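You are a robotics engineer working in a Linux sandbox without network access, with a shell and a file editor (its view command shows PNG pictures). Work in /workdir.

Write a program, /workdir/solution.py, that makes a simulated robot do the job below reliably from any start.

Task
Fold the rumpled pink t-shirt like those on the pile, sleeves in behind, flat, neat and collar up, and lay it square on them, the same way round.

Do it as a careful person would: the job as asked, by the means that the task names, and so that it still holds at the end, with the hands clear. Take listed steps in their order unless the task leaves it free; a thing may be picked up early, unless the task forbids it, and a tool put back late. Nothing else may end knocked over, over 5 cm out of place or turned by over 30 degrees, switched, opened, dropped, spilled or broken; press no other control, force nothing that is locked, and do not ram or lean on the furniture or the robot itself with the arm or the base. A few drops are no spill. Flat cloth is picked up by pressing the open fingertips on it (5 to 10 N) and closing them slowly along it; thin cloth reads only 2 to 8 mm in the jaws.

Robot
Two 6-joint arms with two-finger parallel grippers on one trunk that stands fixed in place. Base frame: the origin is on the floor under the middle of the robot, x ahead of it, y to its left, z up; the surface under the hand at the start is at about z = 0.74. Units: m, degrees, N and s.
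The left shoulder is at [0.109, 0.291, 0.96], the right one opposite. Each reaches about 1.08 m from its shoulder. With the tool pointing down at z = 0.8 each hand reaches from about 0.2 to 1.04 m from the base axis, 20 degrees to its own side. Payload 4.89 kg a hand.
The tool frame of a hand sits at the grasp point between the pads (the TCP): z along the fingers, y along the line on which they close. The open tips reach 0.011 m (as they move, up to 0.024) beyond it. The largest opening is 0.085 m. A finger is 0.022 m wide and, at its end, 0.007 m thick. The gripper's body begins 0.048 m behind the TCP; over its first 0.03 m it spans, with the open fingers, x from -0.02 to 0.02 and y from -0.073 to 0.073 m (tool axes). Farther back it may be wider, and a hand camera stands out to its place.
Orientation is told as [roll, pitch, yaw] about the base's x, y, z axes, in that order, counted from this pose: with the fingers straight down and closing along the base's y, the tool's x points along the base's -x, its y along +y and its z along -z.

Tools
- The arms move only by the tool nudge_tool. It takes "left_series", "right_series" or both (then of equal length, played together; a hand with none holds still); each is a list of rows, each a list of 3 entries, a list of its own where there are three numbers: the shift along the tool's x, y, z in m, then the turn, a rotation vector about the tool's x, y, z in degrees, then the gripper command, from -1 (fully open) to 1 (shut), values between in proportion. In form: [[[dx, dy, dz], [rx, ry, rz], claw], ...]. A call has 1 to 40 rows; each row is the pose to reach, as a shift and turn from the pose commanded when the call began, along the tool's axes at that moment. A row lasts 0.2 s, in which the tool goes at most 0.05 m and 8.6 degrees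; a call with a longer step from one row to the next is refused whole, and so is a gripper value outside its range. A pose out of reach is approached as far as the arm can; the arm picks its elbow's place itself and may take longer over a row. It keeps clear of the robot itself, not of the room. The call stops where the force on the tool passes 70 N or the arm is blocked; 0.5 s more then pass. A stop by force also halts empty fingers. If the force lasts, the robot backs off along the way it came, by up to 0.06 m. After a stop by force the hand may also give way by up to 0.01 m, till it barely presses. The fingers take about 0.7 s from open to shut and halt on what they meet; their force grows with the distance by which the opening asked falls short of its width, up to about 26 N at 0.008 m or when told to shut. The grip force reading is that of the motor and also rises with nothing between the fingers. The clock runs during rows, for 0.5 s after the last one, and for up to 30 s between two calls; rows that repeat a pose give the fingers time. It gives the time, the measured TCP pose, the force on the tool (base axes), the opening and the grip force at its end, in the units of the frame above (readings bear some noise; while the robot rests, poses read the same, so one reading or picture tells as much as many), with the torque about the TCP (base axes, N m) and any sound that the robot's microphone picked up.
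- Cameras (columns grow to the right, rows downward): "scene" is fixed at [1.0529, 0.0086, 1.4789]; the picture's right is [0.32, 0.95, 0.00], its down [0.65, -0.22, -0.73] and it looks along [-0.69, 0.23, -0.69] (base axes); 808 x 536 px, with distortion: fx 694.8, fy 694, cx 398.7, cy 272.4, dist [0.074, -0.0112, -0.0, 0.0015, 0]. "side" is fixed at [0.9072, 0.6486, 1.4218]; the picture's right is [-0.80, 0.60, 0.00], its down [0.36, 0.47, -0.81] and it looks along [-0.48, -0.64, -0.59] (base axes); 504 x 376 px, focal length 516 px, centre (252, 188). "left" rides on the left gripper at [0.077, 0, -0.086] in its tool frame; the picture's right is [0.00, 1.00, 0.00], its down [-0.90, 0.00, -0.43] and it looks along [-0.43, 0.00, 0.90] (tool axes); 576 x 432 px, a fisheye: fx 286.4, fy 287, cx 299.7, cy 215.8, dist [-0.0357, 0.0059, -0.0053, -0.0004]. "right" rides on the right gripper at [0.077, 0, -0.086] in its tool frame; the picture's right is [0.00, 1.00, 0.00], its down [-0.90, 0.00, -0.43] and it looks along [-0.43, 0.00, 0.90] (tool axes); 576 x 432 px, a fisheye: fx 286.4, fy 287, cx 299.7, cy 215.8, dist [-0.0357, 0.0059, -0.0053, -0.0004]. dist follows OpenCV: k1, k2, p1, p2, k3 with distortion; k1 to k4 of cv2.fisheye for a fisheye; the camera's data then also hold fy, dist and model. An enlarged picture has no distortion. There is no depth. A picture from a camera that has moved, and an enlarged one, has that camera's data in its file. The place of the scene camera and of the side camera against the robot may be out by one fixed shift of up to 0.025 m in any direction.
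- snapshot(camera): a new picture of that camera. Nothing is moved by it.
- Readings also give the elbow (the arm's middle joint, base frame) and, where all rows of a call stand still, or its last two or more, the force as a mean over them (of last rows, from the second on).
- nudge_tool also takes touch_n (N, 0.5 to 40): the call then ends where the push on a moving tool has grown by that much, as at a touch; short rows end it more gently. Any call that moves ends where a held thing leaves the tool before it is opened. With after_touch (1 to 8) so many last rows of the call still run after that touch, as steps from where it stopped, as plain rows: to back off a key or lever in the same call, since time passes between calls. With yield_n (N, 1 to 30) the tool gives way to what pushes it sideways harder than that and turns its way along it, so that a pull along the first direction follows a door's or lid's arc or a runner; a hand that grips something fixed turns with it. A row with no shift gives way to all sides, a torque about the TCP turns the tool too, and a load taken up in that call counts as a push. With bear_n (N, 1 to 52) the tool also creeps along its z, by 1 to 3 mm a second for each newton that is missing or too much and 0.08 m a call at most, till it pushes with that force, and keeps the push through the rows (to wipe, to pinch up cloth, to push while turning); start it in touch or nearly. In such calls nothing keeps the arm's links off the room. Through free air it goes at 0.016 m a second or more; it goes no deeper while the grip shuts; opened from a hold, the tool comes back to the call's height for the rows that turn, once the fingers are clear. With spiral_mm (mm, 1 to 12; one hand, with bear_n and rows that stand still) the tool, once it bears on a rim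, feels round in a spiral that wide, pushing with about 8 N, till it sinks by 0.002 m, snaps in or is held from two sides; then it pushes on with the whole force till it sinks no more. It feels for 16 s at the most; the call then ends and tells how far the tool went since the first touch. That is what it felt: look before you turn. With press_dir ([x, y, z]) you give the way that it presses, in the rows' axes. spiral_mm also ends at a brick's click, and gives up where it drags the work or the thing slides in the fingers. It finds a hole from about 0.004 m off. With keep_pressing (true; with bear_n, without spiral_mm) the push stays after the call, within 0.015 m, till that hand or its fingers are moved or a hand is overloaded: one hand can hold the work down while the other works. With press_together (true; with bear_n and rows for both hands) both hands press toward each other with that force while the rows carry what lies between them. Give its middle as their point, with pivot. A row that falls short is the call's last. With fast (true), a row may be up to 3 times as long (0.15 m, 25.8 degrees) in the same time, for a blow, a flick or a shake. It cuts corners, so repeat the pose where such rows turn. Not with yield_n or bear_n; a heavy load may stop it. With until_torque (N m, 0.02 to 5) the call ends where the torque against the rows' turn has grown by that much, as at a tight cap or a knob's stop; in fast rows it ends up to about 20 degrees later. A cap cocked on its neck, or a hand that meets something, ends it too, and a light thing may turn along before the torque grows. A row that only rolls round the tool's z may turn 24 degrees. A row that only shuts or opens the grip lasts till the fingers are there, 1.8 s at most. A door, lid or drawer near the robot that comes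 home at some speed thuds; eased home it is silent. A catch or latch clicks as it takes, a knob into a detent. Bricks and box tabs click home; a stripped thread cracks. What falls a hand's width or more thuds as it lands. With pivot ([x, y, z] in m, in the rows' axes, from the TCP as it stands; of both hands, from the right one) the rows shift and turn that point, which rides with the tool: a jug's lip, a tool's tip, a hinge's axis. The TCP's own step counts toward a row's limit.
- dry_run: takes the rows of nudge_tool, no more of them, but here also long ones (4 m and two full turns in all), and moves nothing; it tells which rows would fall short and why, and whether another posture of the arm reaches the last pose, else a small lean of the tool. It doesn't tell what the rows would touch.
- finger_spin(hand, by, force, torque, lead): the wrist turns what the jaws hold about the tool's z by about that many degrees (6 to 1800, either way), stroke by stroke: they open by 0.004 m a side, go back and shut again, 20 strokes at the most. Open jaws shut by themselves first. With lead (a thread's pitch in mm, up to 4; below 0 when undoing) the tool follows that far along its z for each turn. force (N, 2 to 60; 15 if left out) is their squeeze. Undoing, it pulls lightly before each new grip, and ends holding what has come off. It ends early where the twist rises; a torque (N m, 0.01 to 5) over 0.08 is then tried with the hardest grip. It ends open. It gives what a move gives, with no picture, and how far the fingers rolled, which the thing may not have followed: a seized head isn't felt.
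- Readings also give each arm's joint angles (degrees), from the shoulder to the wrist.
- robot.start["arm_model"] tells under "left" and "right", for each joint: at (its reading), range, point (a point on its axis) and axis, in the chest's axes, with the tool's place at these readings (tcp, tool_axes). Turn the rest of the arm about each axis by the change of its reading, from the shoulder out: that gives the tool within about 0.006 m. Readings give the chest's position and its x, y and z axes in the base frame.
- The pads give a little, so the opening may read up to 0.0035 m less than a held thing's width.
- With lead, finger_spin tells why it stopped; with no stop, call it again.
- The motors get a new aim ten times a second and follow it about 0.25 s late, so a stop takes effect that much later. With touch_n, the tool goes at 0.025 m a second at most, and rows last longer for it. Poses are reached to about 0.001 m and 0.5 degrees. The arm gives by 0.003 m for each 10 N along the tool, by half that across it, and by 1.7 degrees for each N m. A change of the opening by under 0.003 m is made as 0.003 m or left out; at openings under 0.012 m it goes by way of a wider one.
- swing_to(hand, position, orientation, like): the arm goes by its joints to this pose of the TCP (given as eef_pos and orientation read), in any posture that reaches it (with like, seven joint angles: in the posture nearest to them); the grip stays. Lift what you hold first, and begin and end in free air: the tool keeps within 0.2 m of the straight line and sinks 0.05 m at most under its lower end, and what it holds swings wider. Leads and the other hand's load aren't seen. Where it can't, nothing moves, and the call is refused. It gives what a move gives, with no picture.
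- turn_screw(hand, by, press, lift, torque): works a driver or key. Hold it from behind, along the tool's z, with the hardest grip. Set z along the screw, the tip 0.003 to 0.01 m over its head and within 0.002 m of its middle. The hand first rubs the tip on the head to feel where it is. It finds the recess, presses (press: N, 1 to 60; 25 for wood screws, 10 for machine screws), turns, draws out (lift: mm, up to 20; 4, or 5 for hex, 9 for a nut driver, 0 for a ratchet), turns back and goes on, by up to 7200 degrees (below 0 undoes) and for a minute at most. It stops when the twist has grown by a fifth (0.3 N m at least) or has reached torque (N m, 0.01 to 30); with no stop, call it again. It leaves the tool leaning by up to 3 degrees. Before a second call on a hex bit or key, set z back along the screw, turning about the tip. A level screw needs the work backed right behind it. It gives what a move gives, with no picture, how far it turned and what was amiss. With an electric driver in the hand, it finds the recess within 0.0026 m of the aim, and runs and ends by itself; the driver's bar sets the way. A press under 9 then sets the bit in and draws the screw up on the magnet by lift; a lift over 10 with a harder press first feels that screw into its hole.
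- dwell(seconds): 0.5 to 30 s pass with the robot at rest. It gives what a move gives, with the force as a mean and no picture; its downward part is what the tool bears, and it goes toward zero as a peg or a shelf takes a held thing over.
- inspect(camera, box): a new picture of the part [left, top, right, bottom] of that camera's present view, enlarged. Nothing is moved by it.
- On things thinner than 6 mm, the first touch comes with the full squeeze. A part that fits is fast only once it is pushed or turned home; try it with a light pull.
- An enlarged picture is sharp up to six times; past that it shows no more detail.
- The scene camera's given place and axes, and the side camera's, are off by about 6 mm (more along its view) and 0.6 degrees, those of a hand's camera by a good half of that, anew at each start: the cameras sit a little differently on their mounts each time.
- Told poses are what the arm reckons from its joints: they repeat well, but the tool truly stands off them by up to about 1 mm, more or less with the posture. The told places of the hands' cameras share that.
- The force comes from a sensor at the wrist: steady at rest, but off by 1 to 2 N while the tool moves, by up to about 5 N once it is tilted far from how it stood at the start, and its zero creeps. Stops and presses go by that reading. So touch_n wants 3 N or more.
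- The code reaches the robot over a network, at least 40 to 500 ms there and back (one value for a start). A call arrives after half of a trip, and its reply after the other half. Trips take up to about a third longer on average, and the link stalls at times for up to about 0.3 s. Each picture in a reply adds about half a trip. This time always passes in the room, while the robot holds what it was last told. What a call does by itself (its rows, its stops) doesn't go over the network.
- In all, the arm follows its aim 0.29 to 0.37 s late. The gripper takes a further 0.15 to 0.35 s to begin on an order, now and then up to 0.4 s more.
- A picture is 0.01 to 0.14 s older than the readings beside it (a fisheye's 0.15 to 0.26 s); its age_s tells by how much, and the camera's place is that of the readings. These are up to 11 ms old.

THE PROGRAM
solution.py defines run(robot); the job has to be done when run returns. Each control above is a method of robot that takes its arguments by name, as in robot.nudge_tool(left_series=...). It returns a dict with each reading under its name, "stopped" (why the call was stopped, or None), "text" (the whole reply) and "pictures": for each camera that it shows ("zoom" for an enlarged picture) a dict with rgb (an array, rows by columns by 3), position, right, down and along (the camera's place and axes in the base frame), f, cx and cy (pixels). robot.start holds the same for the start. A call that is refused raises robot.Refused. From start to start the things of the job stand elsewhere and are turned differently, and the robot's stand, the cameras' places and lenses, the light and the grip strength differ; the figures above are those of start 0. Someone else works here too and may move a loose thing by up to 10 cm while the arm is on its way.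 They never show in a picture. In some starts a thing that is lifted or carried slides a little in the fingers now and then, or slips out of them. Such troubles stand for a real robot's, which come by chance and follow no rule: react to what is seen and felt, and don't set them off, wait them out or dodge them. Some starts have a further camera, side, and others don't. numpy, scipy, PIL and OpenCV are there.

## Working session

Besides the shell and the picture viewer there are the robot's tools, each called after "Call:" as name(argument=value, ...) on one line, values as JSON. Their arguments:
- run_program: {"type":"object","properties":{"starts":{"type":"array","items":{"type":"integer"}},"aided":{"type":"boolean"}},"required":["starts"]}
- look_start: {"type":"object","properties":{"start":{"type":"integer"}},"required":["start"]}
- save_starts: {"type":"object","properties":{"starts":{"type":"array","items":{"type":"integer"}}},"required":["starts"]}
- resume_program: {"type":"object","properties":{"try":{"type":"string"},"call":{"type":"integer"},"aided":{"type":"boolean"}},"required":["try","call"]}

Start 0 reads:
clock: 0.0
left_eef_pos: [0.6153, 0.49, 1.089]
left_orientation: [0.0, 0.0, 0.1]
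left_force: [0.0, 0.0, 0.0]
left_torque: [0.0, 0.0, 0.0]
left_grip_width: 0.0851
left_grasp_force: 0.1
left_joint angles: [-21.0, 7.4, 0.0, 90.0, 97.4, 90.0, -21.0]
left_elbow: [0.114, 0.433, 1.3809]
right_eef_pos: [0.6468, -0.136, 1.0212]
right_orientation: [0.0, 0.0, 0.0]
right_force: [0.0, 0.0, 0.0]
right_torque: [0.0, 0.0, 0.0]
right_grip_width: 0.0851
right_grasp_force: 0.0
right_joint angles: [14.0, 21.7, 0.0, 81.8, 103.5, 90.0, 14.0]
right_elbow: [0.2108, -0.3749, 1.3551]
chest position: [-0.0001, 0.0001, 0.9601]
chest axes: [[1.0, -0.0002, 0.0], [0.0002, 1.0, 0.0], [0.0, 0.0, 1.0]]
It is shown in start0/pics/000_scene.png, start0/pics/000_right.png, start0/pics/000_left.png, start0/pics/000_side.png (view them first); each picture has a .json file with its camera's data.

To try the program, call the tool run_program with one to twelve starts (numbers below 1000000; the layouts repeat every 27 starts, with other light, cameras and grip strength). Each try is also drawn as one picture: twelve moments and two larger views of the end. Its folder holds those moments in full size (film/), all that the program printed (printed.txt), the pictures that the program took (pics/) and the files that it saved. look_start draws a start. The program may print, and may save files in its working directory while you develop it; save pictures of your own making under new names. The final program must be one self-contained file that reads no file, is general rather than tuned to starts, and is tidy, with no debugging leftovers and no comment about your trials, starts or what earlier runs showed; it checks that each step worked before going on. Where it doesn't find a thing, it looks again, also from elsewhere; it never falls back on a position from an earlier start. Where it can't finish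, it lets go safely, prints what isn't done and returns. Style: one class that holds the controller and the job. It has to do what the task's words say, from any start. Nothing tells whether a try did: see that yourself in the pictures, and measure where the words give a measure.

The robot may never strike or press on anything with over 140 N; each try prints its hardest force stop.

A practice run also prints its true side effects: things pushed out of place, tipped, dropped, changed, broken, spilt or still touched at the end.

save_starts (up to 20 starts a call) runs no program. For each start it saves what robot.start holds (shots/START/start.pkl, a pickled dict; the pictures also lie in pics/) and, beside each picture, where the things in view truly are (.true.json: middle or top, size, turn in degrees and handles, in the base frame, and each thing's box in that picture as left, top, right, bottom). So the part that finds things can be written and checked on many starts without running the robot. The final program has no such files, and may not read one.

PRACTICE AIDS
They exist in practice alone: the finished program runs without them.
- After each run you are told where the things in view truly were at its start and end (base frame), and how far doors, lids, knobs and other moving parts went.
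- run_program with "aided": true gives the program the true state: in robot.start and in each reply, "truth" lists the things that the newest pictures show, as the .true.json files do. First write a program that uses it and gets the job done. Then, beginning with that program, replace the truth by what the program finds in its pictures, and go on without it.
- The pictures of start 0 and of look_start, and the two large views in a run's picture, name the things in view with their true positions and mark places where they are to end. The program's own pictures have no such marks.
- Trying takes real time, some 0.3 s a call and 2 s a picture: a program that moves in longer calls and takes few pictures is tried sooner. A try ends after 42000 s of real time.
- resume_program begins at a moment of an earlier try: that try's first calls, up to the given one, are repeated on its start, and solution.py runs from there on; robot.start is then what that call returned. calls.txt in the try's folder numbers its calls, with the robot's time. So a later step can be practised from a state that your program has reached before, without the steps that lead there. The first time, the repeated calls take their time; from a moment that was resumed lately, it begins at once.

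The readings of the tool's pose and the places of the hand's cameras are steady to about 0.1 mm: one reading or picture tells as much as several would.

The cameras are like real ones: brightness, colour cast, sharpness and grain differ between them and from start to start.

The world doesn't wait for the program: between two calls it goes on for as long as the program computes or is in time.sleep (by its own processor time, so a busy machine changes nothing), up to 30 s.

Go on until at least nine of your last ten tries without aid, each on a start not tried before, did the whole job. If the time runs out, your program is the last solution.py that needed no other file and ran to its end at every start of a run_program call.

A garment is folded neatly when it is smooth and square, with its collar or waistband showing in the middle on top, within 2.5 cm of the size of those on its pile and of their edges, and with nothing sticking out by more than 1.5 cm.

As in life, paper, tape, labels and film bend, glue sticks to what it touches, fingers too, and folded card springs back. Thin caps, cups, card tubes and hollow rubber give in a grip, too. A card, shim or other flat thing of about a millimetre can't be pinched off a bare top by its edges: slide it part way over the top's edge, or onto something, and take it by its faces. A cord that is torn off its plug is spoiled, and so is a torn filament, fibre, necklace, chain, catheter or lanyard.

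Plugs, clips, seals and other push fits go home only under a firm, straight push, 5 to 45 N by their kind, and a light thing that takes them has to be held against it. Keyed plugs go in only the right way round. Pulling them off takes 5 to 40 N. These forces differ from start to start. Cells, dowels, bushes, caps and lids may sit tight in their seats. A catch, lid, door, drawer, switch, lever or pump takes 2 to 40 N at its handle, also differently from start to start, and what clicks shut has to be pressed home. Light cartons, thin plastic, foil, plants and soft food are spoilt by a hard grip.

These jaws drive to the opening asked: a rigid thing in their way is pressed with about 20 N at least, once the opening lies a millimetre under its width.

```bash
cd /workdir; ls -laR . | head -50; for f in start0/pics/*.json; do echo $f; cat $f; echo; done; nproc; free -g; python3 -V; python3 -c "import cv2, scipy, numpy; print(cv2.__version__, scipy.__version__, numpy.__version__)"; pip list 2>/dev/null
```

```text
.:
total 16
drwxr-xr-x  4 agent agent 4096 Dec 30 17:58 .
drwxr-xr-x 22 root  root  4096 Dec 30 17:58 ..
drwxr-xr-x  2 agent agent 4096 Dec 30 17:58 pics
drwxr-xr-x  3 agent agent 4096 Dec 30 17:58 start0

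./pics:
total 8
drwxr-xr-x 2 agent agent 4096 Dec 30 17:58 .
drwxr-xr-x 4 agent agent 4096 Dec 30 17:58 ..

./start0:
total 12
drwxr-xr-x 3 agent agent 4096 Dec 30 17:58 .
drwxr-xr-x 4 agent agent 4096 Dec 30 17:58 ..
drwxr-xr-x 2 agent agent 4096 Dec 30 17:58 pics

./start0/pics:
total 1588
drwxr-xr-x 2 agent agent   4096 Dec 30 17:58 .
drwxr-xr-x 3 agent agent   4096 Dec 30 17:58 ..
-rw-r--r-- 1 agent agent    272 Jan  1  1970 000_left.json
-rw-r--r-- 1 agent agent 367529 Jan  1  1970 000_left.png
-rw-r--r-- 1 agent agent    273 Jan  1  1970 000_right.json
-rw-r--r-- 1 agent agent 344145 Jan  1  1970 000_right.png
-rw-r--r-- 1 agent agent    271 Jan  1  1970 000_scene.json
-rw-r--r-- 1 agent agent 576923 Jan  1  1970 000_scene.png
-rw-r--r-- 1 agent agent    198 Jan  1  1970 000_side.json
-rw-r--r-- 1 agent agent 306456 Jan  1  1970 000_side.png
start0/pics/000_left.json
{"position": [0.5382, 0.4893, 1.1754], "right": [-0.0018, 1.0, 0.0008], "down": [0.9031, 0.0013, 0.4293], "along": [0.4293, 0.0015, -0.9031], "f": 286.4, "cx": 299.7, "cy": 215.8, "fy": 287.0, "dist": [-0.0357, 0.0059, -0.0053, -0.0004], "model": "fisheye", "age_s": 0.18}
start0/pics/000_right.json
{"position": [0.5703, -0.136, 1.108], "right": [-0.0001, 1.0, 0.0004], "down": [0.9036, -0.0001, 0.4284], "along": [0.4284, 0.0003, -0.9036], "f": 286.4, "cx": 299.7, "cy": 215.8, "fy": 287.0, "dist": [-0.0357, 0.0059, -0.0053, -0.0004], "model": "fisheye", "age_s": 0.194}
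start0/pics/000_scene.json
{"position": [1.0529, 0.0086, 1.4789], "right": [0.3156, 0.9489, 0.0], "down": [0.652, -0.2168, -0.7266], "along": [-0.6894, 0.2293, -0.6871], "f": 694.8, "cx": 398.7, "cy": 272.4, "fy": 694.0, "dist": [0.074, -0.0112, -0.0, 0.0015, 0], "model": "radial", "age_s": 0.043}
start0/pics/000_side.json
{"position": [0.9072, 0.6486, 1.4218], "right": [-0.7995, 0.6007, 0.0], "down": [0.3559, 0.4736, -0.8056], "along": [-0.4839, -0.6441, -0.5924], "f": 516.5, "cx": 252.0, "cy": 188.0, "age_s": 0.028}
2
               total        used        free      shared  buff/cache   available
Mem:               3           0           3           0           0           3
Swap:              0           0           0
Python 3.13.15
4.12.0 1.16.1 2.3.5
```

View /workdir/start0/pics/000_scene.png

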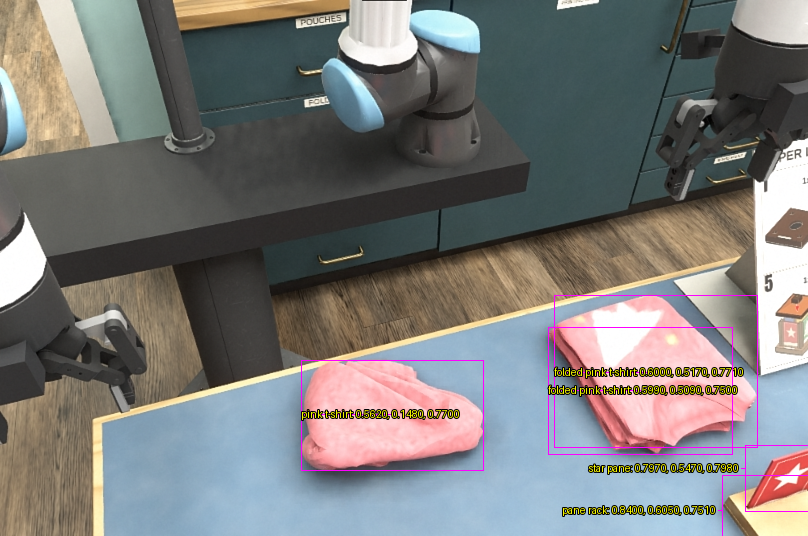

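View /workdir/start0/pics/000_right.png

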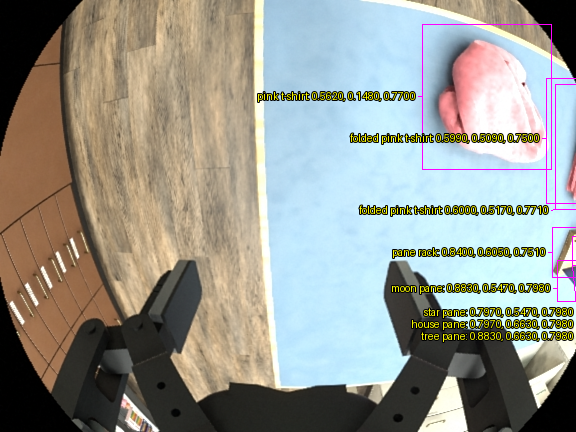

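View /workdir/start0/pics/000_left.png

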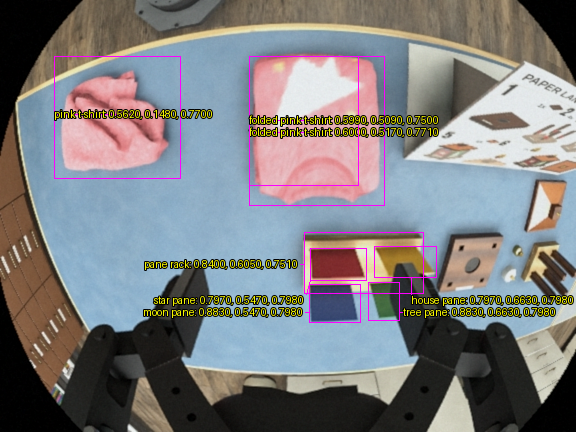

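View /workdir/start0/pics/000_side.png

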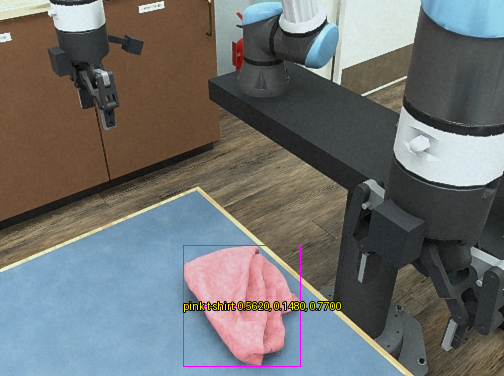

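Call:
save_starts(starts=[0,1,2,3,4,5,6,7,8,9,10,11,12,13,14,15,16,17,18,19])

```text
shots/0: start.pkl, pics/000_scene.true.json, pics/000_right.true.json, pics/000_left.true.json, pics/000_side.true.json
shots/1: start.pkl, pics/000_scene.true.json, pics/000_right.true.json, pics/000_left.true.json, pics/000_side.true.json
shots/2: start.pkl, pics/000_scene.true.json, pics/000_right.true.json, pics/000_left.true.json, pics/000_side.true.json
shots/3: start.pkl, pics/000_scene.true.json, pics/000_right.true.json, pics/000_left.true.json, pics/000_side.true.json
shots/4: start.pkl, pics/000_scene.true.json, pics/000_right.true.json, pics/000_left.true.json, pics/000_side.true.json
shots/5: start.pkl, pics/000_scene.true.json, pics/000_right.true.json, pics/000_left.true.json, pics/000_side.true.json
shots/6: start.pkl, pics/000_scene.true.json, pics/000_right.true.json, pics/000_left.true.json, pics/000_side.true.json
shots/7: start.pkl, pics/000_scene.true.json, pics/000_right.true.json, pics/000_left.true.json, pics/000_side.true.json
shots/8: start.pkl, pics/000_scene.true.json, pics/000_right.true.json, pics/000_left.true.json, pics/000_side.true.json
shots/9: start.pkl, pics/000_scene.true.json, pics/000_right.true.json, pics/000_left.true.json, pics/000_side.true.json
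shots/10: start.pkl, pics/000_scene.true.json, pics/000_right.true.json, pics/000_left.true.json, pics/000_side.true.json
shots/11: start.pkl, pics/000_scene.true.json, pics/000_right.true.json, pics/000_left.true.json, pics/000_side.true.json
shots/12: start.pkl, pics/000_scene.true.json, pics/000_right.true.json, pics/000_left.true.json, pics/000_side.true.json
shots/13: start.pkl, pics/000_scene.true.json, pics/000_right.true.json, pics/000_left.true.json, pics/000_side.true.json
shots/14: start.pkl, pics/000_scene.true.json, pics/000_right.true.json, pics/000_left.true.json, pics/000_side.true.json
shots/15: start.pkl, pics/000_scene.true.json, pics/000_right.true.json, pics/000_left.true.json, pics/000_side.true.json
shots/16: start.pkl, pics/000_scene.true.json, pics/000_right.true.json, pics/000_left.true.json, pics/000_side.true.json
shots/17: start.pkl, pics/000_scene.true.json, pics/000_right.true.json, pics/000_left.true.json, pics/000_side.true.json
shots/18: start.pkl, pics/000_scene.true.json, pics/000_right.true.json, pics/000_left.true.json, pics/000_side.true.json
shots/19: start.pkl, pics/000_scene.true.json, pics/000_right.true.json, pics/000_left.true.json, pics/000_side.true.json
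```

Call:
save_starts(starts=[20,21,22,23,24,25,26,27,28,54])

```text
shots/20: start.pkl, pics/000_scene.true.json, pics/000_right.true.json, pics/000_left.true.json, pics/000_side.true.json
shots/21: start.pkl, pics/000_scene.true.json, pics/000_right.true.json, pics/000_left.true.json, pics/000_side.true.json
shots/22: start.pkl, pics/000_scene.true.json, pics/000_right.true.json, pics/000_left.true.json, pics/000_side.true.json
shots/23: start.pkl, pics/000_scene.true.json, pics/000_right.true.json, pics/000_left.true.json, pics/000_side.true.json
shots/24: start.pkl, pics/000_scene.true.json, pics/000_right.true.json, pics/000_left.true.json, pics/000_side.true.json
shots/25: start.pkl, pics/000_scene.true.json, pics/000_right.true.json, pics/000_left.true.json, pics/000_side.true.json
shots/26: start.pkl, pics/000_scene.true.json, pics/000_right.true.json, pics/000_left.true.json, pics/000_side.true.json
shots/27: start.pkl, pics/000_scene.true.json, pics/000_right.true.json, pics/000_left.true.json, pics/000_side.true.json
shots/28: start.pkl, pics/000_scene.true.json, pics/000_right.true.json, pics/000_left.true.json, pics/000_side.true.json
shots/54: start.pkl, pics/000_scene.true.json, pics/000_right.true.json, pics/000_left.true.json, pics/000_side.true.json
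```

```bash
cd /workdir; ls -R shots/0; cat shots/0/pics/*true.json; python3 -c "
import pickle
d=pickle.load(open('shots/0/start.pkl','rb'))
for k,v in d.items():
    if k=='pictures':
        for c,p in v.items(): print(c,{a:(b if a!='rgb' else b.shape) for a,b in p.items()})
    else: print(k,repr(v))
"
```

```text
shots/0:
pics
start.pkl

shots/0/pics:
000_left.json
000_left.png
000_left.true.json
000_right.json
000_right.png
000_right.true.json
000_scene.json
000_scene.png
000_scene.true.json
000_side.json
000_side.png
000_side.true.json
{"time_s": 0.0, "things": [{"name": "pink t-shirt", "centre": [0.562, 0.148, 0.77], "corners": [[0.633, 0.255, 0.758], [0.474, 0.213, 0.742], [0.478, 0.095, 0.775], [0.618, 0.065, 0.789]], "top_z": 0.818, "own_corners": [[0.533, 0.171, 0.741], [0.562, 0.222, 0.742], [0.531, 0.193, 0.763], [0.594, 0.137, 0.741]], "lies_open": 0.21, "neck": [0.615, 0.196, 0.742], "box": [54, 56, 180, 178]}, {"name": "folded pink t-shirt", "centre": [0.6, 0.517, 0.771], "size": [0.189, 0.229, 0.021], "yaw": -88.0, "tilt": 0, "foot_top_z": [0.761, 0.782], "box": [249, 56, 384, 205]}, {"name": "folded pink t-shirt", "centre": [0.599, 0.509, 0.75], "size": [0.189, 0.229, 0.021], "yaw": -91.0, "tilt": 0, "foot_top_z": [0.738, 0.762], "box": [249, 56, 358, 185]}, {"name": "star pane", "centre": [0.797, 0.547, 0.798], "size": [0.079, 0.002, 0.104], "yaw": 90.0, "tilt": 3, "foot_top_z": [0.746, 0.85], "box": [310, 248, 366, 280]}, {"name": "house pane", "centre": [0.797, 0.663, 0.798], "size": [0.079, 0.002, 0.104], "yaw": 90.0, "tilt": 3, "foot_top_z": [0.746, 0.85], "box": [374, 246, 436, 277]}, {"name": "moon pane", "centre": [0.883, 0.547, 0.798], "size": [0.079, 0.002, 0.104], "yaw": 90.0, "tilt": 3, "foot_top_z": [0.746, 0.85], "box": [309, 284, 360,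 322]}, {"name": "pane rack", "centre": [0.84, 0.605, 0.751], "size": [0.216, 0.116, 0.022], "yaw": 90.0, "tilt": 0, "foot_top_z": [0.74, 0.762], "box": [304, 232, 423, 293]}, {"name": "tree pane", "centre": [0.883, 0.663, 0.798], "size": [0.079, 0.002, 0.104], "yaw": 90.0, "tilt": 3, "foot_top_z": [0.746, 0.85], "box": [368, 282, 399, 320]}]}{"time_s": 0.0, "things": [{"name": "pink t-shirt", "centre": [0.562, 0.148, 0.77], "corners": [[0.633, 0.255, 0.758], [0.474, 0.213, 0.742], [0.478, 0.095, 0.775], [0.618, 0.065, 0.789]], "top_z": 0.818, "own_corners": [[0.533, 0.171, 0.741], [0.562, 0.222, 0.742], [0.531, 0.193, 0.763], [0.594, 0.137, 0.741]], "lies_open": 0.21, "neck": [0.615, 0.196, 0.742], "box": [422, 24, 551, 169]}, {"name": "folded pink t-shirt", "centre": [0.6, 0.517, 0.771], "size": [0.189, 0.229, 0.021], "yaw": -88.0, "tilt": 0, "foot_top_z": [0.761, 0.782], "box": [555, 84, 609, 209]}, {"name": "folded pink t-shirt", "centre": [0.599, 0.509, 0.75], "size": [0.189, 0.229, 0.021], "yaw": -91.0, "tilt": 0, "foot_top_z": [0.738, 0.762], "box": [546, 78, 609, 203]}, {"name": "star pane", "centre": [0.797, 0.547, 0.798], "size": [0.079, 0.002, 0.104], "yaw": 90.0, "tilt": 3, "foot_top_z": [0.746, 0.85], "box": [572, 236, 608, 265]}, {"name": "house pane", "centre": [0.797, 0.663, 0.798], "size": [0.079, 0.002, 0.104], "yaw": 90.0, "tilt": 3, "foot_top_z": [0.746, 0.85], "box": [591, 236, 608, 255]}, {"name": "moon pane", "centre": [0.883, 0.547, 0.798], "size": [0.079, 0.002, 0.104], "yaw": 90.0, "tilt": 3, "foot_top_z": [0.746, 0.85], "box": [557, 260, 596, 301]}, {"name": "pane rack", "centre": [0.84, 0.605, 0.751], "size": [0.216, 0.116, 0.022], "yaw": 90.0, "tilt": 0, "foot_top_z": [0.74, 0.762], "box": [552, 227, 605, 277]}, {"name": "tree pane", "centre":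 [0.883, 0.663, 0.798], "size": [0.079, 0.002, 0.104], "yaw": 90.0, "tilt": 3, "foot_top_z": [0.746, 0.85], "box": [577, 257, 607, 293]}]}{"time_s": 0.0, "things": [{"name": "pink t-shirt", "centre": [0.562, 0.148, 0.77], "corners": [[0.633, 0.255, 0.758], [0.474, 0.213, 0.742], [0.478, 0.095, 0.775], [0.618, 0.065, 0.789]], "top_z": 0.818, "own_corners": [[0.533, 0.171, 0.741], [0.562, 0.222, 0.742], [0.531, 0.193, 0.763], [0.594, 0.137, 0.741]], "lies_open": 0.21, "neck": [0.615, 0.196, 0.742], "box": [301, 360, 483, 470]}, {"name": "folded pink t-shirt", "centre": [0.6, 0.517, 0.771], "size": [0.189, 0.229, 0.021], "yaw": -88.0, "tilt": 0, "foot_top_z": [0.761, 0.782], "box": [554, 295, 757, 447]}, {"name": "folded pink t-shirt", "centre": [0.599, 0.509, 0.75], "size": [0.189, 0.229, 0.021], "yaw": -91.0, "tilt": 0, "foot_top_z": [0.738, 0.762], "box": [548, 327, 732, 454]}, {"name": "star pane", "centre": [0.797, 0.547, 0.798], "size": [0.079, 0.002, 0.104], "yaw": 90.0, "tilt": 3, "foot_top_z": [0.746, 0.85], "box": [745, 445, 817, 511]}, {"name": "house pane", "centre": [0.797, 0.663, 0.798], "size": [0.079, 0.002, 0.104], "yaw": 90.0, "tilt": 3, "foot_top_z": [0.746, 0.85]}, {"name": "moon pane", "centre": [0.883, 0.547, 0.798], "size": [0.079, 0.002, 0.104], "yaw": 90.0, "tilt": 3, "foot_top_z": [0.746, 0.85]}, {"name": "pane rack", "centre": [0.84, 0.605, 0.751], "size": [0.216, 0.116, 0.022], "yaw": 90.0, "tilt": 0, "foot_top_z": [0.74, 0.762], "box": [722, 475, 818, 551]}, {"name": "tree pane", "centre": [0.883, 0.663, 0.798], "size": [0.079, 0.002, 0.104], "yaw": 90.0, "tilt": 3, "foot_top_z": [0.746, 0.85]}]}{"time_s": 0.0, "things": [{"name": "pink t-shirt", "centre": [0.562, 0.148, 0.77], "corners": [[0.633, 0.255, 0.758], [0.474, 0.213, 0.742], [0.478, 0.095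, 0.775], [0.618, 0.065, 0.789]], "top_z": 0.818, "own_corners": [[0.533, 0.171, 0.741], [0.562, 0.222, 0.742], [0.531, 0.193, 0.763], [0.594, 0.137, 0.741]], "lies_open": 0.21, "neck": [0.615, 0.196, 0.742], "box": [183, 245, 300, 366]}, {"name": "folded pink t-shirt", "centre": [0.6, 0.517, 0.771], "size": [0.189, 0.229, 0.021], "yaw": -88.0, "tilt": 0, "foot_top_z": [0.761, 0.782]}, {"name": "folded pink t-shirt", "centre": [0.599, 0.509, 0.75], "size": [0.189, 0.229, 0.021], "yaw": -91.0, "tilt": 0, "foot_top_z": [0.738, 0.762]}, {"name": "star pane", "centre": [0.797, 0.547, 0.798], "size": [0.079, 0.002, 0.104], "yaw": 90.0, "tilt": 3, "foot_top_z": [0.746, 0.85]}, {"name": "house pane", "centre": [0.797, 0.663, 0.798], "size": [0.079, 0.002, 0.104], "yaw": 90.0, "tilt": 3, "foot_top_z": [0.746, 0.85]}, {"name": "moon pane", "centre": [0.883, 0.547, 0.798], "size": [0.079, 0.002, 0.104], "yaw": 90.0, "tilt": 3, "foot_top_z": [0.746, 0.85]}, {"name": "pane rack", "centre": [0.84, 0.605, 0.751], "size": [0.216, 0.116, 0.022], "yaw": 90.0, "tilt": 0, "foot_top_z": [0.74, 0.762]}, {"name": "tree pane", "centre": [0.883, 0.663, 0.798], "size": [0.079, 0.002, 0.104], "yaw": 90.0, "tilt": 3, "foot_top_z": [0.746, 0.85]}]}stopped None
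text 'clock: 0.0\nleft_eef_pos: [0.6153, 0.49, 1.089]\nleft_orientation: [0.0, 0.0, 0.1]\nleft_force: [0.0, 0.0, 0.0]\nleft_torque: [0.0, 0.0, 0.0]\nleft_grip_width: 0.0851\nleft_grasp_force: 0.1\nleft_joint angles: [-21.0, 7.4, 0.0, 90.0, 97.4, 90.0, -21.0]\nleft_elbow: [0.114, 0.433, 1.3809]\nright_eef_pos: [0.6468, -0.136, 1.0212]\nright_orientation: [0.0, 0.0, 0.0]\nright_force: [0.0, 0.0, 0.0]\nright_torque: [0.0, 0.0, 0.0]\nright_grip_width: 0.0851\nright_grasp_force: 0.0\nright_joint angles: [14.0, 21.7, 0.0, 81.8, 103.5, 90.0, 14.0]\nright_elbow: [0.2108, -0.3749, 1.3551]\nchest position: [-0.0001, 0.0001, 0.9601]\nchest axes: [[1.0, -0.0002, 0.0], [0.0002, 1.0, 0.0], [0.0, 0.0, 1.0]]'
clock 0.0
left_eef_pos [0.6153, 0.49, 1.089]
left_orientation [0.0, 0.0, 0.1]
left_force [0.0, 0.0, 0.0]
left_torque [0.0, 0.0, 0.0]
left_grip_width 0.0851
left_grasp_force 0.1
left_joint angles [-21.0, 7.4, 0.0, 90.0, 97.4, 90.0, -21.0]
left_elbow [0.114, 0.433, 1.3809]
right_eef_pos [0.6468, -0.136, 1.0212]
right_orientation [0.0, 0.0, 0.0]
right_force [0.0, 0.0, 0.0]
right_torque [0.0, 0.0, 0.0]
right_grip_width 0.0851
right_grasp_force 0.0
right_joint angles [14.0, 21.7, 0.0, 81.8, 103.5, 90.0, 14.0]
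right_elbow [0.2108, -0.3749, 1.3551]
chest position [-0.0001, 0.0001, 0.9601]
chest axes [[1.0, -0.0002, 0.0], [0.0002, 1.0, 0.0], [0.0, 0.0, 1.0]]
scene {'position': array([1.0529, 0.0086, 1.4789]), 'right': array([0.3156, 0.9489, 0.    ]), 'down': array([ 0.652 , -0.2168, -0.7266]), 'along': array([-0.6894,  0.2293, -0.6871]), 'f': 694.8, 'cx': 398.7, 'cy': 272.4, 'fy': 694.0, 'dist': array([ 0.074 , -0.0112, -0.    ,  0.0015,  0.    ]), 'model': 'radial', 'age_s': 0.043, 'rgb': (536, 808, 3)}
right {'position': array([ 0.5703, -0.136 ,  1.108 ]), 'right': array([-1.e-04,  1.e+00,  4.e-04]), 'down': array([ 9.036e-01, -1.000e-04,  4.284e-01]), 'along': array([ 4.284e-01,  3.000e-04, -9.036e-01]), 'f': 286.4, 'cx': 299.7, 'cy': 215.8, 'fy': 287.0, 'dist': array([-0.0357,  0.0059, -0.0053, -0.0004]), 'model': 'fisheye', 'age_s': 0.194, 'rgb': (432, 576, 3)}
left {'position': array([0.5382, 0.4893, 1.1754]), 'right': array([-1.8e-03,  1.0e+00,  8.0e-04]), 'down': array([0.9031, 0.0013, 0.4293]), 'along': array([ 0.4293,  0.0015, -0.9031]), 'f': 286.4, 'cx': 299.7, 'cy': 215.8, 'fy': 287.0, 'dist': array([-0.0357,  0.0059, -0.0053, -0.0004]), 'model': 'fisheye', 'age_s': 0.18, 'rgb': (432, 576, 3)}
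side {'position': array([0.9072, 0.6486, 1.4218]), 'right': array([-0.7995,  0.6007,  0.    ]), 'down': array([ 0.3559,  0.4736, -0.8056]), 'along': array([-0.4839, -0.6441, -0.5924]), 'f': 516.5, 'cx': 252.0, 'cy': 188.0, 'age_s': 0.028, 'rgb': (376, 504, 3)}
arm_model {'left': {'at': [-21.04, 7.37, 0.0, 90.01, 97.43, 90.01, -20.96], 'range': [[-170.0, 170.0], [-95.0, 112.0], [0.0, 0.0], [2.0, 164.0], [-66.0, 273.0], [-170.0, 170.0], [-175.0, 175.0]], 'point': [[0.06, 0.42, 0.0], [0.1095, 0.2912, 0.0], [0.1095, 0.2912, 0.0], [0.1134, 0.433, 0.4215], [0.4763, 0.5726, 0.3711], [0.5219, 0.4541, 0.3711], [0.6152, 0.49, 0.2711]], 'axis': [[0.0, 0.0, -1.0], [-0.359, 0.9333, 0.0], [0.0, 0.0, 0.0], [-0.359, 0.9333, 0.0], [0.359, -0.9333, 0.0], [0.9333, 0.359, 0.0007], [-0.0006, -0.0005, 1.0]], 'slides': [False, False, False, False, False, False, False], 'tcp': [0.6153, 0.4901, 0.1291], 'tool_axes': [[-1.0, -0.0014, -0.0006], [-0.0014, 1.0, 0.0005], [0.0006, 0.0005, -1.0]]}, 'right': {'at': [13.97, 21.68, 0.0, 81.84, 103.49, 89.98, 14.01], 'range': [[-170.0, 170.0], [-95.0, 112.0], [0.0, 0.0], [2.0, 164.0], [-66.0, 273.0], [-170.0, 170.0], [-175.0, 175.0]], 'point': [[0.06, -0.42, 0.0], [0.0267, -0.2861, 0.0], [0.0267, -0.2861, 0.0], [0.2107, -0.3753, 0.3949], [0.5806, -0.2833, 0.3033], [0.5499, -0.16, 0.3033], [0.6469, -0.1359, 0.2032]], 'axis': [[0.0, 0.0, 1.0], [-0.2414, 0.9704, 0.0], [0.0, 0.0, 0.0], [-0.2414, 0.9704, 0.0], [0.2414, -0.9704, 0.0], [-0.9704, -0.2414, 0.0005], [-0.0005, 0.0002, -1.0]], 'slides': [False, False, False, False, False, False, False], 'tcp': [0.6468, -0.1359, 0.0612], 'tool_axes': [[-1.0, 0.0006, 0.0005], [0.0006, 1.0, 0.0002], [-0.0005, 0.0002, -1.0]]}}
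```

```bash
cd /workdir; python3 -c "
import pickle,json,glob,numpy as np
from PIL import Image
for s in list(range(29))+[54]:
    d=pickle.load(open(f'shots/{s}/start.pkl','rb'))
    th={}
    seen=set(); L=[]
    for f in glob.glob(f'shots/{s}/pics/*.true.json'):
        for t in json.load(open(f))['things']:
            k=(t['name'],tuple(t['centre']))
            if k not in seen: seen.add(k); L.append(t)
    print(s,list(d['pictures']),d['left_eef_pos'],d['right_eef_pos'],d['chest position'])
    for t in L:
        if 'shirt' in t['name']:
            print('    ',t['name'],t['centre'],t.get('size'),t.get('yaw'),t.get('lies_open'),t.get('top_z'),t.get('foot_top_z'))
    print('    others',[(t['name'],t['centre'][:2]) for t in L if 'shirt' not in t['name']])
for c,(w,h) in dict(scene=(404,268),left=(384,288),right=(384,288)).items():
    M=Image.new('RGB',(w*5,h*6))
    for i,s in enumerate(list(range(29))+[54]):
        d=pickle.load(open(f'shots/{s}/start.pkl','rb'))
        M.paste(Image.fromarray(d['pictures'][c]['rgb']).resize((w,h)),(i%5*w,i//5*h))
    M.save(f'pics/m_{c}.png')
"
```

```text
0 ['scene', 'right', 'left', 'side'] [0.6153, 0.49, 1.089] [0.6468, -0.136, 1.0212] [-0.0001, 0.0001, 0.9601]
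     pink t-shirt [0.562, 0.148, 0.77] None None 0.21 0.818 None
     folded pink t-shirt [0.6, 0.517, 0.771] [0.189, 0.229, 0.021] -88.0 None None [0.761, 0.782]
     folded pink t-shirt [0.599, 0.509, 0.75] [0.189, 0.229, 0.021] -91.0 None None [0.738, 0.762]
    others [('star pane', [0.797, 0.547]), ('house pane', [0.797, 0.663]), ('moon pane', [0.883, 0.547]), ('pane rack', [0.84, 0.605]), ('tree pane', [0.883, 0.663])]
1 ['scene', 'right', 'left', 'side'] [0.5676, 0.5149, 1.0548] [0.5557, -0.0728, 1.0975] [0.0001, -0.0001, 0.9601]
     pink t-shirt [0.712, 0.228, 0.77] None None 0.21 0.818 None
     folded pink t-shirt [0.668, 0.578, 0.771] [0.189, 0.229, 0.021] -78.0 None None [0.761, 0.782]
     folded pink t-shirt [0.67, 0.576, 0.75] [0.189, 0.229, 0.021] -81.0 None None [0.738, 0.762]
    others [('star pane', [0.847, 0.597]), ('house pane', [0.847, 0.713])]
2 ['scene', 'right', 'left', 'side'] [0.6042, 0.231, 1.0235] [0.5991, -0.2283, 1.0581] [0.0001, -0.0, 0.9601]
     pink t-shirt [0.709, -0.049, 0.77] None None 0.21 0.818 None
     folded pink t-shirt [0.725, 0.391, 0.771] [0.189, 0.229, 0.021] -94.0 None None [0.761, 0.782]
     folded pink t-shirt [0.723, 0.379, 0.75] [0.189, 0.229, 0.021] -97.0 None None [0.738, 0.762]
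    others [('star pane', [0.897, 0.397])]
3 ['scene', 'right', 'left', 'side'] [0.5812, 0.2466, 1.0542] [0.5338, -0.1711, 1.0] [0.0001, -0.0001, 0.9598]
     pink t-shirt [0.442, 0.066, 0.77] None None 0.21 0.818 None
     folded pink t-shirt [0.459, 0.304, 0.771] [0.189, 0.229, 0.021] -105.0 None None [0.761, 0.782]
     folded pink t-shirt [0.455, 0.295, 0.75] [0.189, 0.229, 0.021] -107.0 None None [0.738, 0.762]
    others [('star pane', [0.647, 0.397]), ('moon pane', [0.733, 0.397]), ('house pane', [0.647, 0.513]), ('pane rack', [0.69, 0.455]), ('tree pane', [0.733, 0.513])]
4 ['scene', 'right', 'left', 'side'] [0.56, 0.0257, 1.0539] [0.5609, -0.4675, 1.0176] [-0.0001, 0.0002, 0.9599]
     pink t-shirt [0.657, -0.172, 0.77] None None 0.21 0.818 None
     folded pink t-shirt [0.67, 0.176, 0.771] [0.189, 0.229, 0.021] -92.0 None None [0.761, 0.782]
     folded pink t-shirt [0.668, 0.166, 0.75] [0.189, 0.229, 0.021] -94.0 None None [0.738, 0.762]
    others [('star pane', [0.847, 0.197])]
5 ['scene', 'right', 'left', 'side'] [0.6557, 0.1538, 1.0081] [0.5396, -0.2523, 1.0333] [-0.0001, -0.0001, 0.9601]
     pink t-shirt [0.425, -0.061, 0.77] None None 0.21 0.818 None
     folded pink t-shirt [0.381, 0.322, 0.771] [0.189, 0.229, 0.021] -89.0 None None [0.761, 0.782]
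     folded pink t-shirt [0.38, 0.314, 0.75] [0.189, 0.229, 0.021] -92.0 None None [0.738, 0.762]
    others [('moon pane', [0.683, 0.347]), ('star pane', [0.597, 0.347]), ('pane rack', [0.64, 0.405]), ('tree pane', [0.683, 0.463]), ('house pane', [0.597, 0.463])]
6 ['scene', 'right', 'left', 'side'] [0.6574, 0.3269, 1.0199] [0.6606, -0.2159, 1.0425] [0.0, 0.0, 0.9601]
     pink t-shirt [0.663, -0.023, 0.77] None None 0.21 0.818 None
     folded pink t-shirt [0.624, 0.359, 0.771] [0.189, 0.229, 0.021] -81.0 None None [0.761, 0.782]
     folded pink t-shirt [0.626, 0.356, 0.75] [0.189, 0.229, 0.021] -83.0 None None [0.738, 0.762]
    others [('star pane', [0.797, 0.397]), ('house pane', [0.797, 0.513]), ('moon pane', [0.883, 0.397]), ('pane rack', [0.84, 0.455]), ('tree pane', [0.883, 0.513])]
7 ['scene', 'right', 'left', 'side'] [0.6477, 0.4201, 1.0562] [0.5436, -0.1356, 1.0187] [0.0001, -0.0001, 0.9599]
     pink t-shirt [0.676, 0.039, 0.77] None None 0.21 0.818 None
     folded pink t-shirt [0.628, 0.336, 0.771] [0.189, 0.229, 0.021] -88.0 None None [0.761, 0.782]
     folded pink t-shirt [0.627, 0.328, 0.75] [0.189, 0.229, 0.021] -91.0 None None [0.738, 0.762]
    others [('star pane', [0.797, 0.447]), ('house pane', [0.797, 0.563]), ('moon pane', [0.883, 0.447]), ('pane rack', [0.84, 0.505]), ('tree pane', [0.883, 0.563]), ('leaflet', [0.546, 0.77])]
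8 ['scene', 'right', 'left', 'side'] [0.6069, 0.5131, 1.0333] [0.5574, -0.053, 1.0819] [0.0001, 0.0001, 0.96]
     pink t-shirt [0.604, 0.138, 0.77] None None 0.21 0.818 None
     folded pink t-shirt [0.62, 0.515, 0.771] [0.189, 0.229, 0.021] -88.0 None None [0.761, 0.782]
     folded pink t-shirt [0.619, 0.508, 0.75] [0.189, 0.229, 0.021] -90.0 None None [0.738, 0.762]
    others [('star pane', [0.797, 0.547]), ('house pane', [0.797, 0.663]), ('moon pane', [0.883, 0.547]), ('pane rack', [0.84, 0.605]), ('tree pane', [0.883, 0.663]), ('leaflet', [0.546, 0.87])]
9 ['scene', 'right', 'left', 'side'] [0.5306, 0.2696, 1.0054] [0.5331, -0.1729, 1.0911] [-0.0002, -0.0003, 0.96]
     pink t-shirt [0.446, -0.036, 0.77] None None 0.21 0.818 None
     folded pink t-shirt [0.477, 0.326, 0.771] [0.189, 0.229, 0.021] -85.0 None None [0.761, 0.782]
     folded pink t-shirt [0.479, 0.32, 0.75] [0.189, 0.229, 0.021] -87.0 None None [0.738, 0.762]
    others [('star pane', [0.647, 0.397]), ('moon pane', [0.733, 0.397]), ('house pane', [0.647, 0.513]), ('pane rack', [0.69, 0.455]), ('tree pane', [0.733, 0.513])]
10 ['scene', 'right', 'left', 'side'] [0.5739, 0.3643, 1.086] [0.5455, -0.1291, 1.0412] [0.0001, -0.0002, 0.9601]
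     pink t-shirt [0.751, 0.152, 0.77] None None 0.21 0.818 None
     folded pink t-shirt [0.728, 0.432, 0.771] [0.189, 0.229, 0.021] -89.0 None None [0.761, 0.782]
     folded pink t-shirt [0.727, 0.424, 0.75] [0.189, 0.229, 0.021] -92.0 None None [0.738, 0.762]
    others []
11 ['scene', 'right', 'left', 'side'] [0.5582, 0.0458, 1.0261] [0.4708, -0.4161, 1.0449] [0.0001, -0.0, 0.9599]
     pink t-shirt [0.425, -0.154, 0.77] None None 0.21 0.818 None
     folded pink t-shirt [0.405, 0.195, 0.771] [0.189, 0.229, 0.021] -75.0 None None [0.761, 0.782]
     folded pink t-shirt [0.407, 0.193, 0.75] [0.189, 0.229, 0.021] -77.0 None None [0.738, 0.762]
    others [('star pane', [0.597, 0.247]), ('moon pane', [0.683, 0.247]), ('pane rack', [0.64, 0.305]), ('house pane', [0.597, 0.363]), ('tree pane', [0.683, 0.363])]
12 ['scene', 'right', 'left', 'side'] [0.4867, 0.4106, 1.1047] [0.6313, -0.1406, 1.01] [-0.0, -0.0001, 0.9601]
     pink t-shirt [0.602, 0.146, 0.77] None None 0.21 0.818 None
     folded pink t-shirt [0.615, 0.458, 0.771] [0.189, 0.229, 0.021] -75.0 None None [0.761, 0.782]
     folded pink t-shirt [0.617, 0.456, 0.75] [0.189, 0.229, 0.021] -78.0 None None [0.738, 0.762]
    others []
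13 ['scene', 'right', 'left', 'side'] [0.6447, 0.4277, 1.0298] [0.5998, -0.1042, 1.0646] [0.0002, -0.0, 0.96]
     pink t-shirt [0.617, 0.163, 0.77] None None 0.21 0.818 None
     folded pink t-shirt [0.665, 0.411, 0.771] [0.189, 0.229, 0.021] -90.0 None None [0.761, 0.782]
     folded pink t-shirt [0.664, 0.401, 0.75] [0.189, 0.229, 0.021] -93.0 None None [0.738, 0.762]
    others [('star pane', [0.847, 0.497]), ('house pane', [0.847, 0.613]), ('moon pane', [0.933, 0.497]), ('pane rack', [0.89, 0.555]), ('tree pane', [0.933, 0.613]), ('leaflet', [0.596, 0.82])]
14 ['scene', 'right', 'left', 'side'] [0.7026, 0.3526, 1.0094] [0.6149, -0.1942, 1.1069] [-0.0001, 0.0001, 0.96]
     pink t-shirt [0.797, 0.055, 0.77] None None 0.21 0.818 None
     folded pink t-shirt [0.758, 0.369, 0.771] [0.189, 0.229, 0.021] -91.0 None None [0.761, 0.782]
     folded pink t-shirt [0.757, 0.359, 0.75] [0.189, 0.229, 0.021] -94.0 None None [0.738, 0.762]
    others [('star pane', [0.947, 0.447]), ('house pane', [0.947, 0.563]), ('moon pane', [1.033, 0.447]), ('pane rack', [0.99, 0.505]), ('tree pane', [1.033, 0.563])]
15 ['scene', 'right', 'left', 'side'] [0.5416, 0.4278, 1.0452] [0.5449, -0.1312, 1.1053] [-0.0001, 0.0001, 0.9599]
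     pink t-shirt [0.709, 0.122, 0.77] None None 0.21 0.818 None
     folded pink t-shirt [0.742, 0.463, 0.771] [0.189, 0.229, 0.021] -95.0 None None [0.761, 0.782]
     folded pink t-shirt [0.74, 0.45, 0.75] [0.189, 0.229, 0.021] -97.0 None None [0.738, 0.762]
    others []
16 ['scene', 'right', 'left', 'side'] [0.6487, 0.3085, 1.0108] [0.5652, -0.2375, 1.0497] [0.0001, 0.0001, 0.9601]
     pink t-shirt [0.638, 0.015, 0.77] None None 0.21 0.818 None
     folded pink t-shirt [0.817, 0.256, 0.771] [0.189, 0.229, 0.021] -130.0 None None [0.761, 0.782]
     folded pink t-shirt [0.815, 0.25, 0.75] [0.189, 0.229, 0.021] -132.0 None None [0.738, 0.762]
    others [('star pane', [1.021, 0.177])]
17 ['scene', 'right', 'left', 'side'] [0.6415, 0.1777, 1.0369] [0.5599, -0.3625, 1.0512] [-0.0001, 0.0, 0.96]
     pink t-shirt [0.634, -0.103, 0.77] None None 0.21 0.818 None
     folded pink t-shirt [0.657, 0.19, 0.771] [0.189, 0.229, 0.021] -96.0 None None [0.761, 0.782]
     folded pink t-shirt [0.655, 0.177, 0.75] [0.189, 0.229, 0.021] -99.0 None None [0.738, 0.762]
    others [('star pane', [0.847, 0.297]), ('house pane', [0.847, 0.413]), ('moon pane', [0.933, 0.297]), ('pane rack', [0.89, 0.355]), ('tree pane', [0.933, 0.413])]
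18 ['scene', 'right', 'left', 'side'] [0.5601, 0.0131, 1.067] [0.4889, -0.3652, 1.07] [-0.0001, 0.0001, 0.9602]
     pink t-shirt [0.466, -0.105, 0.77] None None 0.21 0.818 None
     folded pink t-shirt [0.425, 0.221, 0.771] [0.189, 0.229, 0.021] -84.0 None None [0.761, 0.782]
     folded pink t-shirt [0.427, 0.216, 0.75] [0.189, 0.229, 0.021] -87.0 None None [0.738, 0.762]
    others [('star pane', [0.597, 0.247]), ('moon pane', [0.683, 0.247]), ('pane rack', [0.64, 0.305]), ('house pane', [0.597, 0.363])]
19 ['scene', 'right', 'left', 'side'] [0.5325, 0.3311, 1.0915] [0.557, -0.0609, 1.0794] [-0.0, -0.0, 0.9599]
     pink t-shirt [0.637, 0.212, 0.77] None None 0.21 0.818 None
     folded pink t-shirt [0.652, 0.492, 0.771] [0.189, 0.229, 0.021] -87.0 None None [0.761, 0.782]
     folded pink t-shirt [0.653, 0.485, 0.75] [0.189, 0.229, 0.021] -89.0 None None [0.738, 0.762]
    others []
20 ['scene', 'right', 'left', 'side'] [0.5207, 0.4776, 1.0969] [0.5577, -0.0544, 1.0567] [-0.0001, 0.0001, 0.96]
     pink t-shirt [0.605, 0.137, 0.77] None None 0.21 0.818 None
     folded pink t-shirt [0.632, 0.52, 0.771] [0.189, 0.229, 0.021] -94.0 None None [0.761, 0.782]
     folded pink t-shirt [0.63, 0.509, 0.75] [0.189, 0.229, 0.021] -96.0 None None [0.738, 0.762]
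    others [('star pane', [0.797, 0.547]), ('house pane', [0.797, 0.663])]
21 ['scene', 'right', 'left', 'side'] [0.4567, 0.392, 1.0221] [0.5791, -0.1414, 1.0587] [-0.0002, 0.0001, 0.9601]
     pink t-shirt [0.684, 0.192, 0.77] None None 0.21 0.818 None
     folded pink t-shirt [0.728, 0.44, 0.771] [0.189, 0.229, 0.021] -84.0 None None [0.761, 0.782]
     folded pink t-shirt [0.73, 0.435, 0.75] [0.189, 0.229, 0.021] -87.0 None None [0.738, 0.762]
    others []
22 ['scene', 'right', 'left', 'side'] [0.6145, 0.3309, 1.0153] [0.5875, -0.2756, 1.0719] [0.0, 0.0003, 0.96]
     pink t-shirt [0.332, 0.07, 0.77] None None 0.21 0.818 None
     folded pink t-shirt [0.346, 0.346, 0.771] [0.189, 0.229, 0.021] -90.0 None None [0.761, 0.782]
     folded pink t-shirt [0.345, 0.336, 0.75] [0.189, 0.229, 0.021] -93.0 None None [0.738, 0.762]
    others [('moon pane', [0.633, 0.397]), ('star pane', [0.547, 0.397]), ('tree pane', [0.633, 0.513]), ('house pane', [0.547, 0.513]), ('pane rack', [0.59, 0.455])]
23 ['scene', 'right', 'left', 'side'] [0.6355, 0.4641, 1.0708] [0.6049, -0.1275, 1.0454] [0.0001, -0.0001, 0.96]
     pink t-shirt [0.652, 0.118, 0.77] None None 0.21 0.818 None
     folded pink t-shirt [0.66, 0.525, 0.771] [0.189, 0.229, 0.021] -91.0 None None [0.761, 0.782]
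     folded pink t-shirt [0.659, 0.515, 0.75] [0.189, 0.229, 0.021] -94.0 None None [0.738, 0.762]
    others [('star pane', [0.847, 0.547]), ('house pane', [0.847, 0.663]), ('moon pane', [0.933, 0.547]), ('pane rack', [0.89, 0.605]), ('tree pane', [0.933, 0.663])]
24 ['scene', 'right', 'left', 'side'] [0.6493, 0.4683, 1.0091] [0.5566, -0.0656, 1.0517] [0.0, -0.0, 0.9599]
     pink t-shirt [0.651, 0.125, 0.77] None None 0.21 0.818 None
     folded pink t-shirt [0.596, 0.478, 0.771] [0.189, 0.229, 0.021] -82.0 None None [0.761, 0.782]
     folded pink t-shirt [0.598, 0.475, 0.75] [0.189, 0.229, 0.021] -85.0 None None [0.738, 0.762]
    others [('star pane', [0.797, 0.547]), ('house pane', [0.797, 0.663]), ('moon pane', [0.883, 0.547]), ('pane rack', [0.84, 0.605]), ('tree pane', [0.883, 0.663])]
25 ['scene', 'right', 'left', 'side'] [0.6516, 0.2331, 1.0318] [0.5624, -0.2255, 1.1084] [-0.0, -0.0004, 0.9601]
     pink t-shirt [0.463, -0.017, 0.77] None None 0.21 0.818 None
     folded pink t-shirt [0.435, 0.382, 0.771] [0.189, 0.229, 0.021] -91.0 None None [0.761, 0.782]
     folded pink t-shirt [0.433, 0.371, 0.75] [0.189, 0.229, 0.021] -94.0 None None [0.738, 0.762]
    others [('star pane', [0.647, 0.397]), ('moon pane', [0.733, 0.397]), ('pane rack', [0.69, 0.455]), ('house pane', [0.647, 0.513]), ('tree pane', [0.733, 0.513])]
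26 ['scene', 'right', 'left', 'side'] [0.5086, 0.3798, 1.0453] [0.6385, -0.1677, 1.0338] [0.0, -0.0002, 0.9599]
     pink t-shirt [0.637, 0.177, 0.77] None None 0.21 0.818 None
     folded pink t-shirt [0.621, 0.46, 0.771] [0.189, 0.229, 0.021] -86.0 None None [0.761, 0.782]
     folded pink t-shirt [0.623, 0.454, 0.75] [0.189, 0.229, 0.021] -89.0 None None [0.738, 0.762]
    others [('star pane', [0.797, 0.497]), ('house pane', [0.797, 0.613])]
27 ['scene', 'right', 'left', 'side'] [0.5634, 0.3785, 1.0931] [0.5574, -0.0531, 1.0966] [0.0001, -0.0001, 0.9599]
     pink t-shirt [0.562, 0.148, 0.77] None None 0.21 0.818 None
     folded pink t-shirt [0.6, 0.517, 0.771] [0.189, 0.229, 0.021] -88.0 None None [0.761, 0.782]
     folded pink t-shirt [0.599, 0.509, 0.75] [0.189, 0.229, 0.021] -91.0 None None [0.738, 0.762]
    others [('star pane', [0.797, 0.547])]
28 ['scene', 'right', 'left', 'side'] [0.5202, 0.4143, 1.1009] [0.5595, -0.0345, 1.0174] [0.0001, 0.0, 0.9601]
     pink t-shirt [0.712, 0.229, 0.77] None None 0.21 0.818 None
     folded pink t-shirt [0.668, 0.578, 0.771] [0.189, 0.229, 0.021] -78.0 None None [0.761, 0.782]
     folded pink t-shirt [0.67, 0.576, 0.75] [0.189, 0.229, 0.021] -81.0 None None [0.738, 0.762]
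    others []
54 ['scene', 'right', 'left', 'side'] [0.5856, 0.4731, 1.1042] [0.5517, -0.0996, 1.031] [0.0001, -0.0001, 0.96]
     pink t-shirt [0.562, 0.148, 0.77] None None 0.21 0.818 None
     folded pink t-shirt [0.6, 0.517, 0.771] [0.189, 0.229, 0.021] -88.0 None None [0.761, 0.782]
     folded pink t-shirt [0.599, 0.509, 0.75] [0.189, 0.229, 0.021] -91.0 None None [0.738, 0.762]
    others [('star pane', [0.797, 0.547]), ('house pane', [0.797, 0.663]), ('moon pane', [0.883, 0.547])]
```

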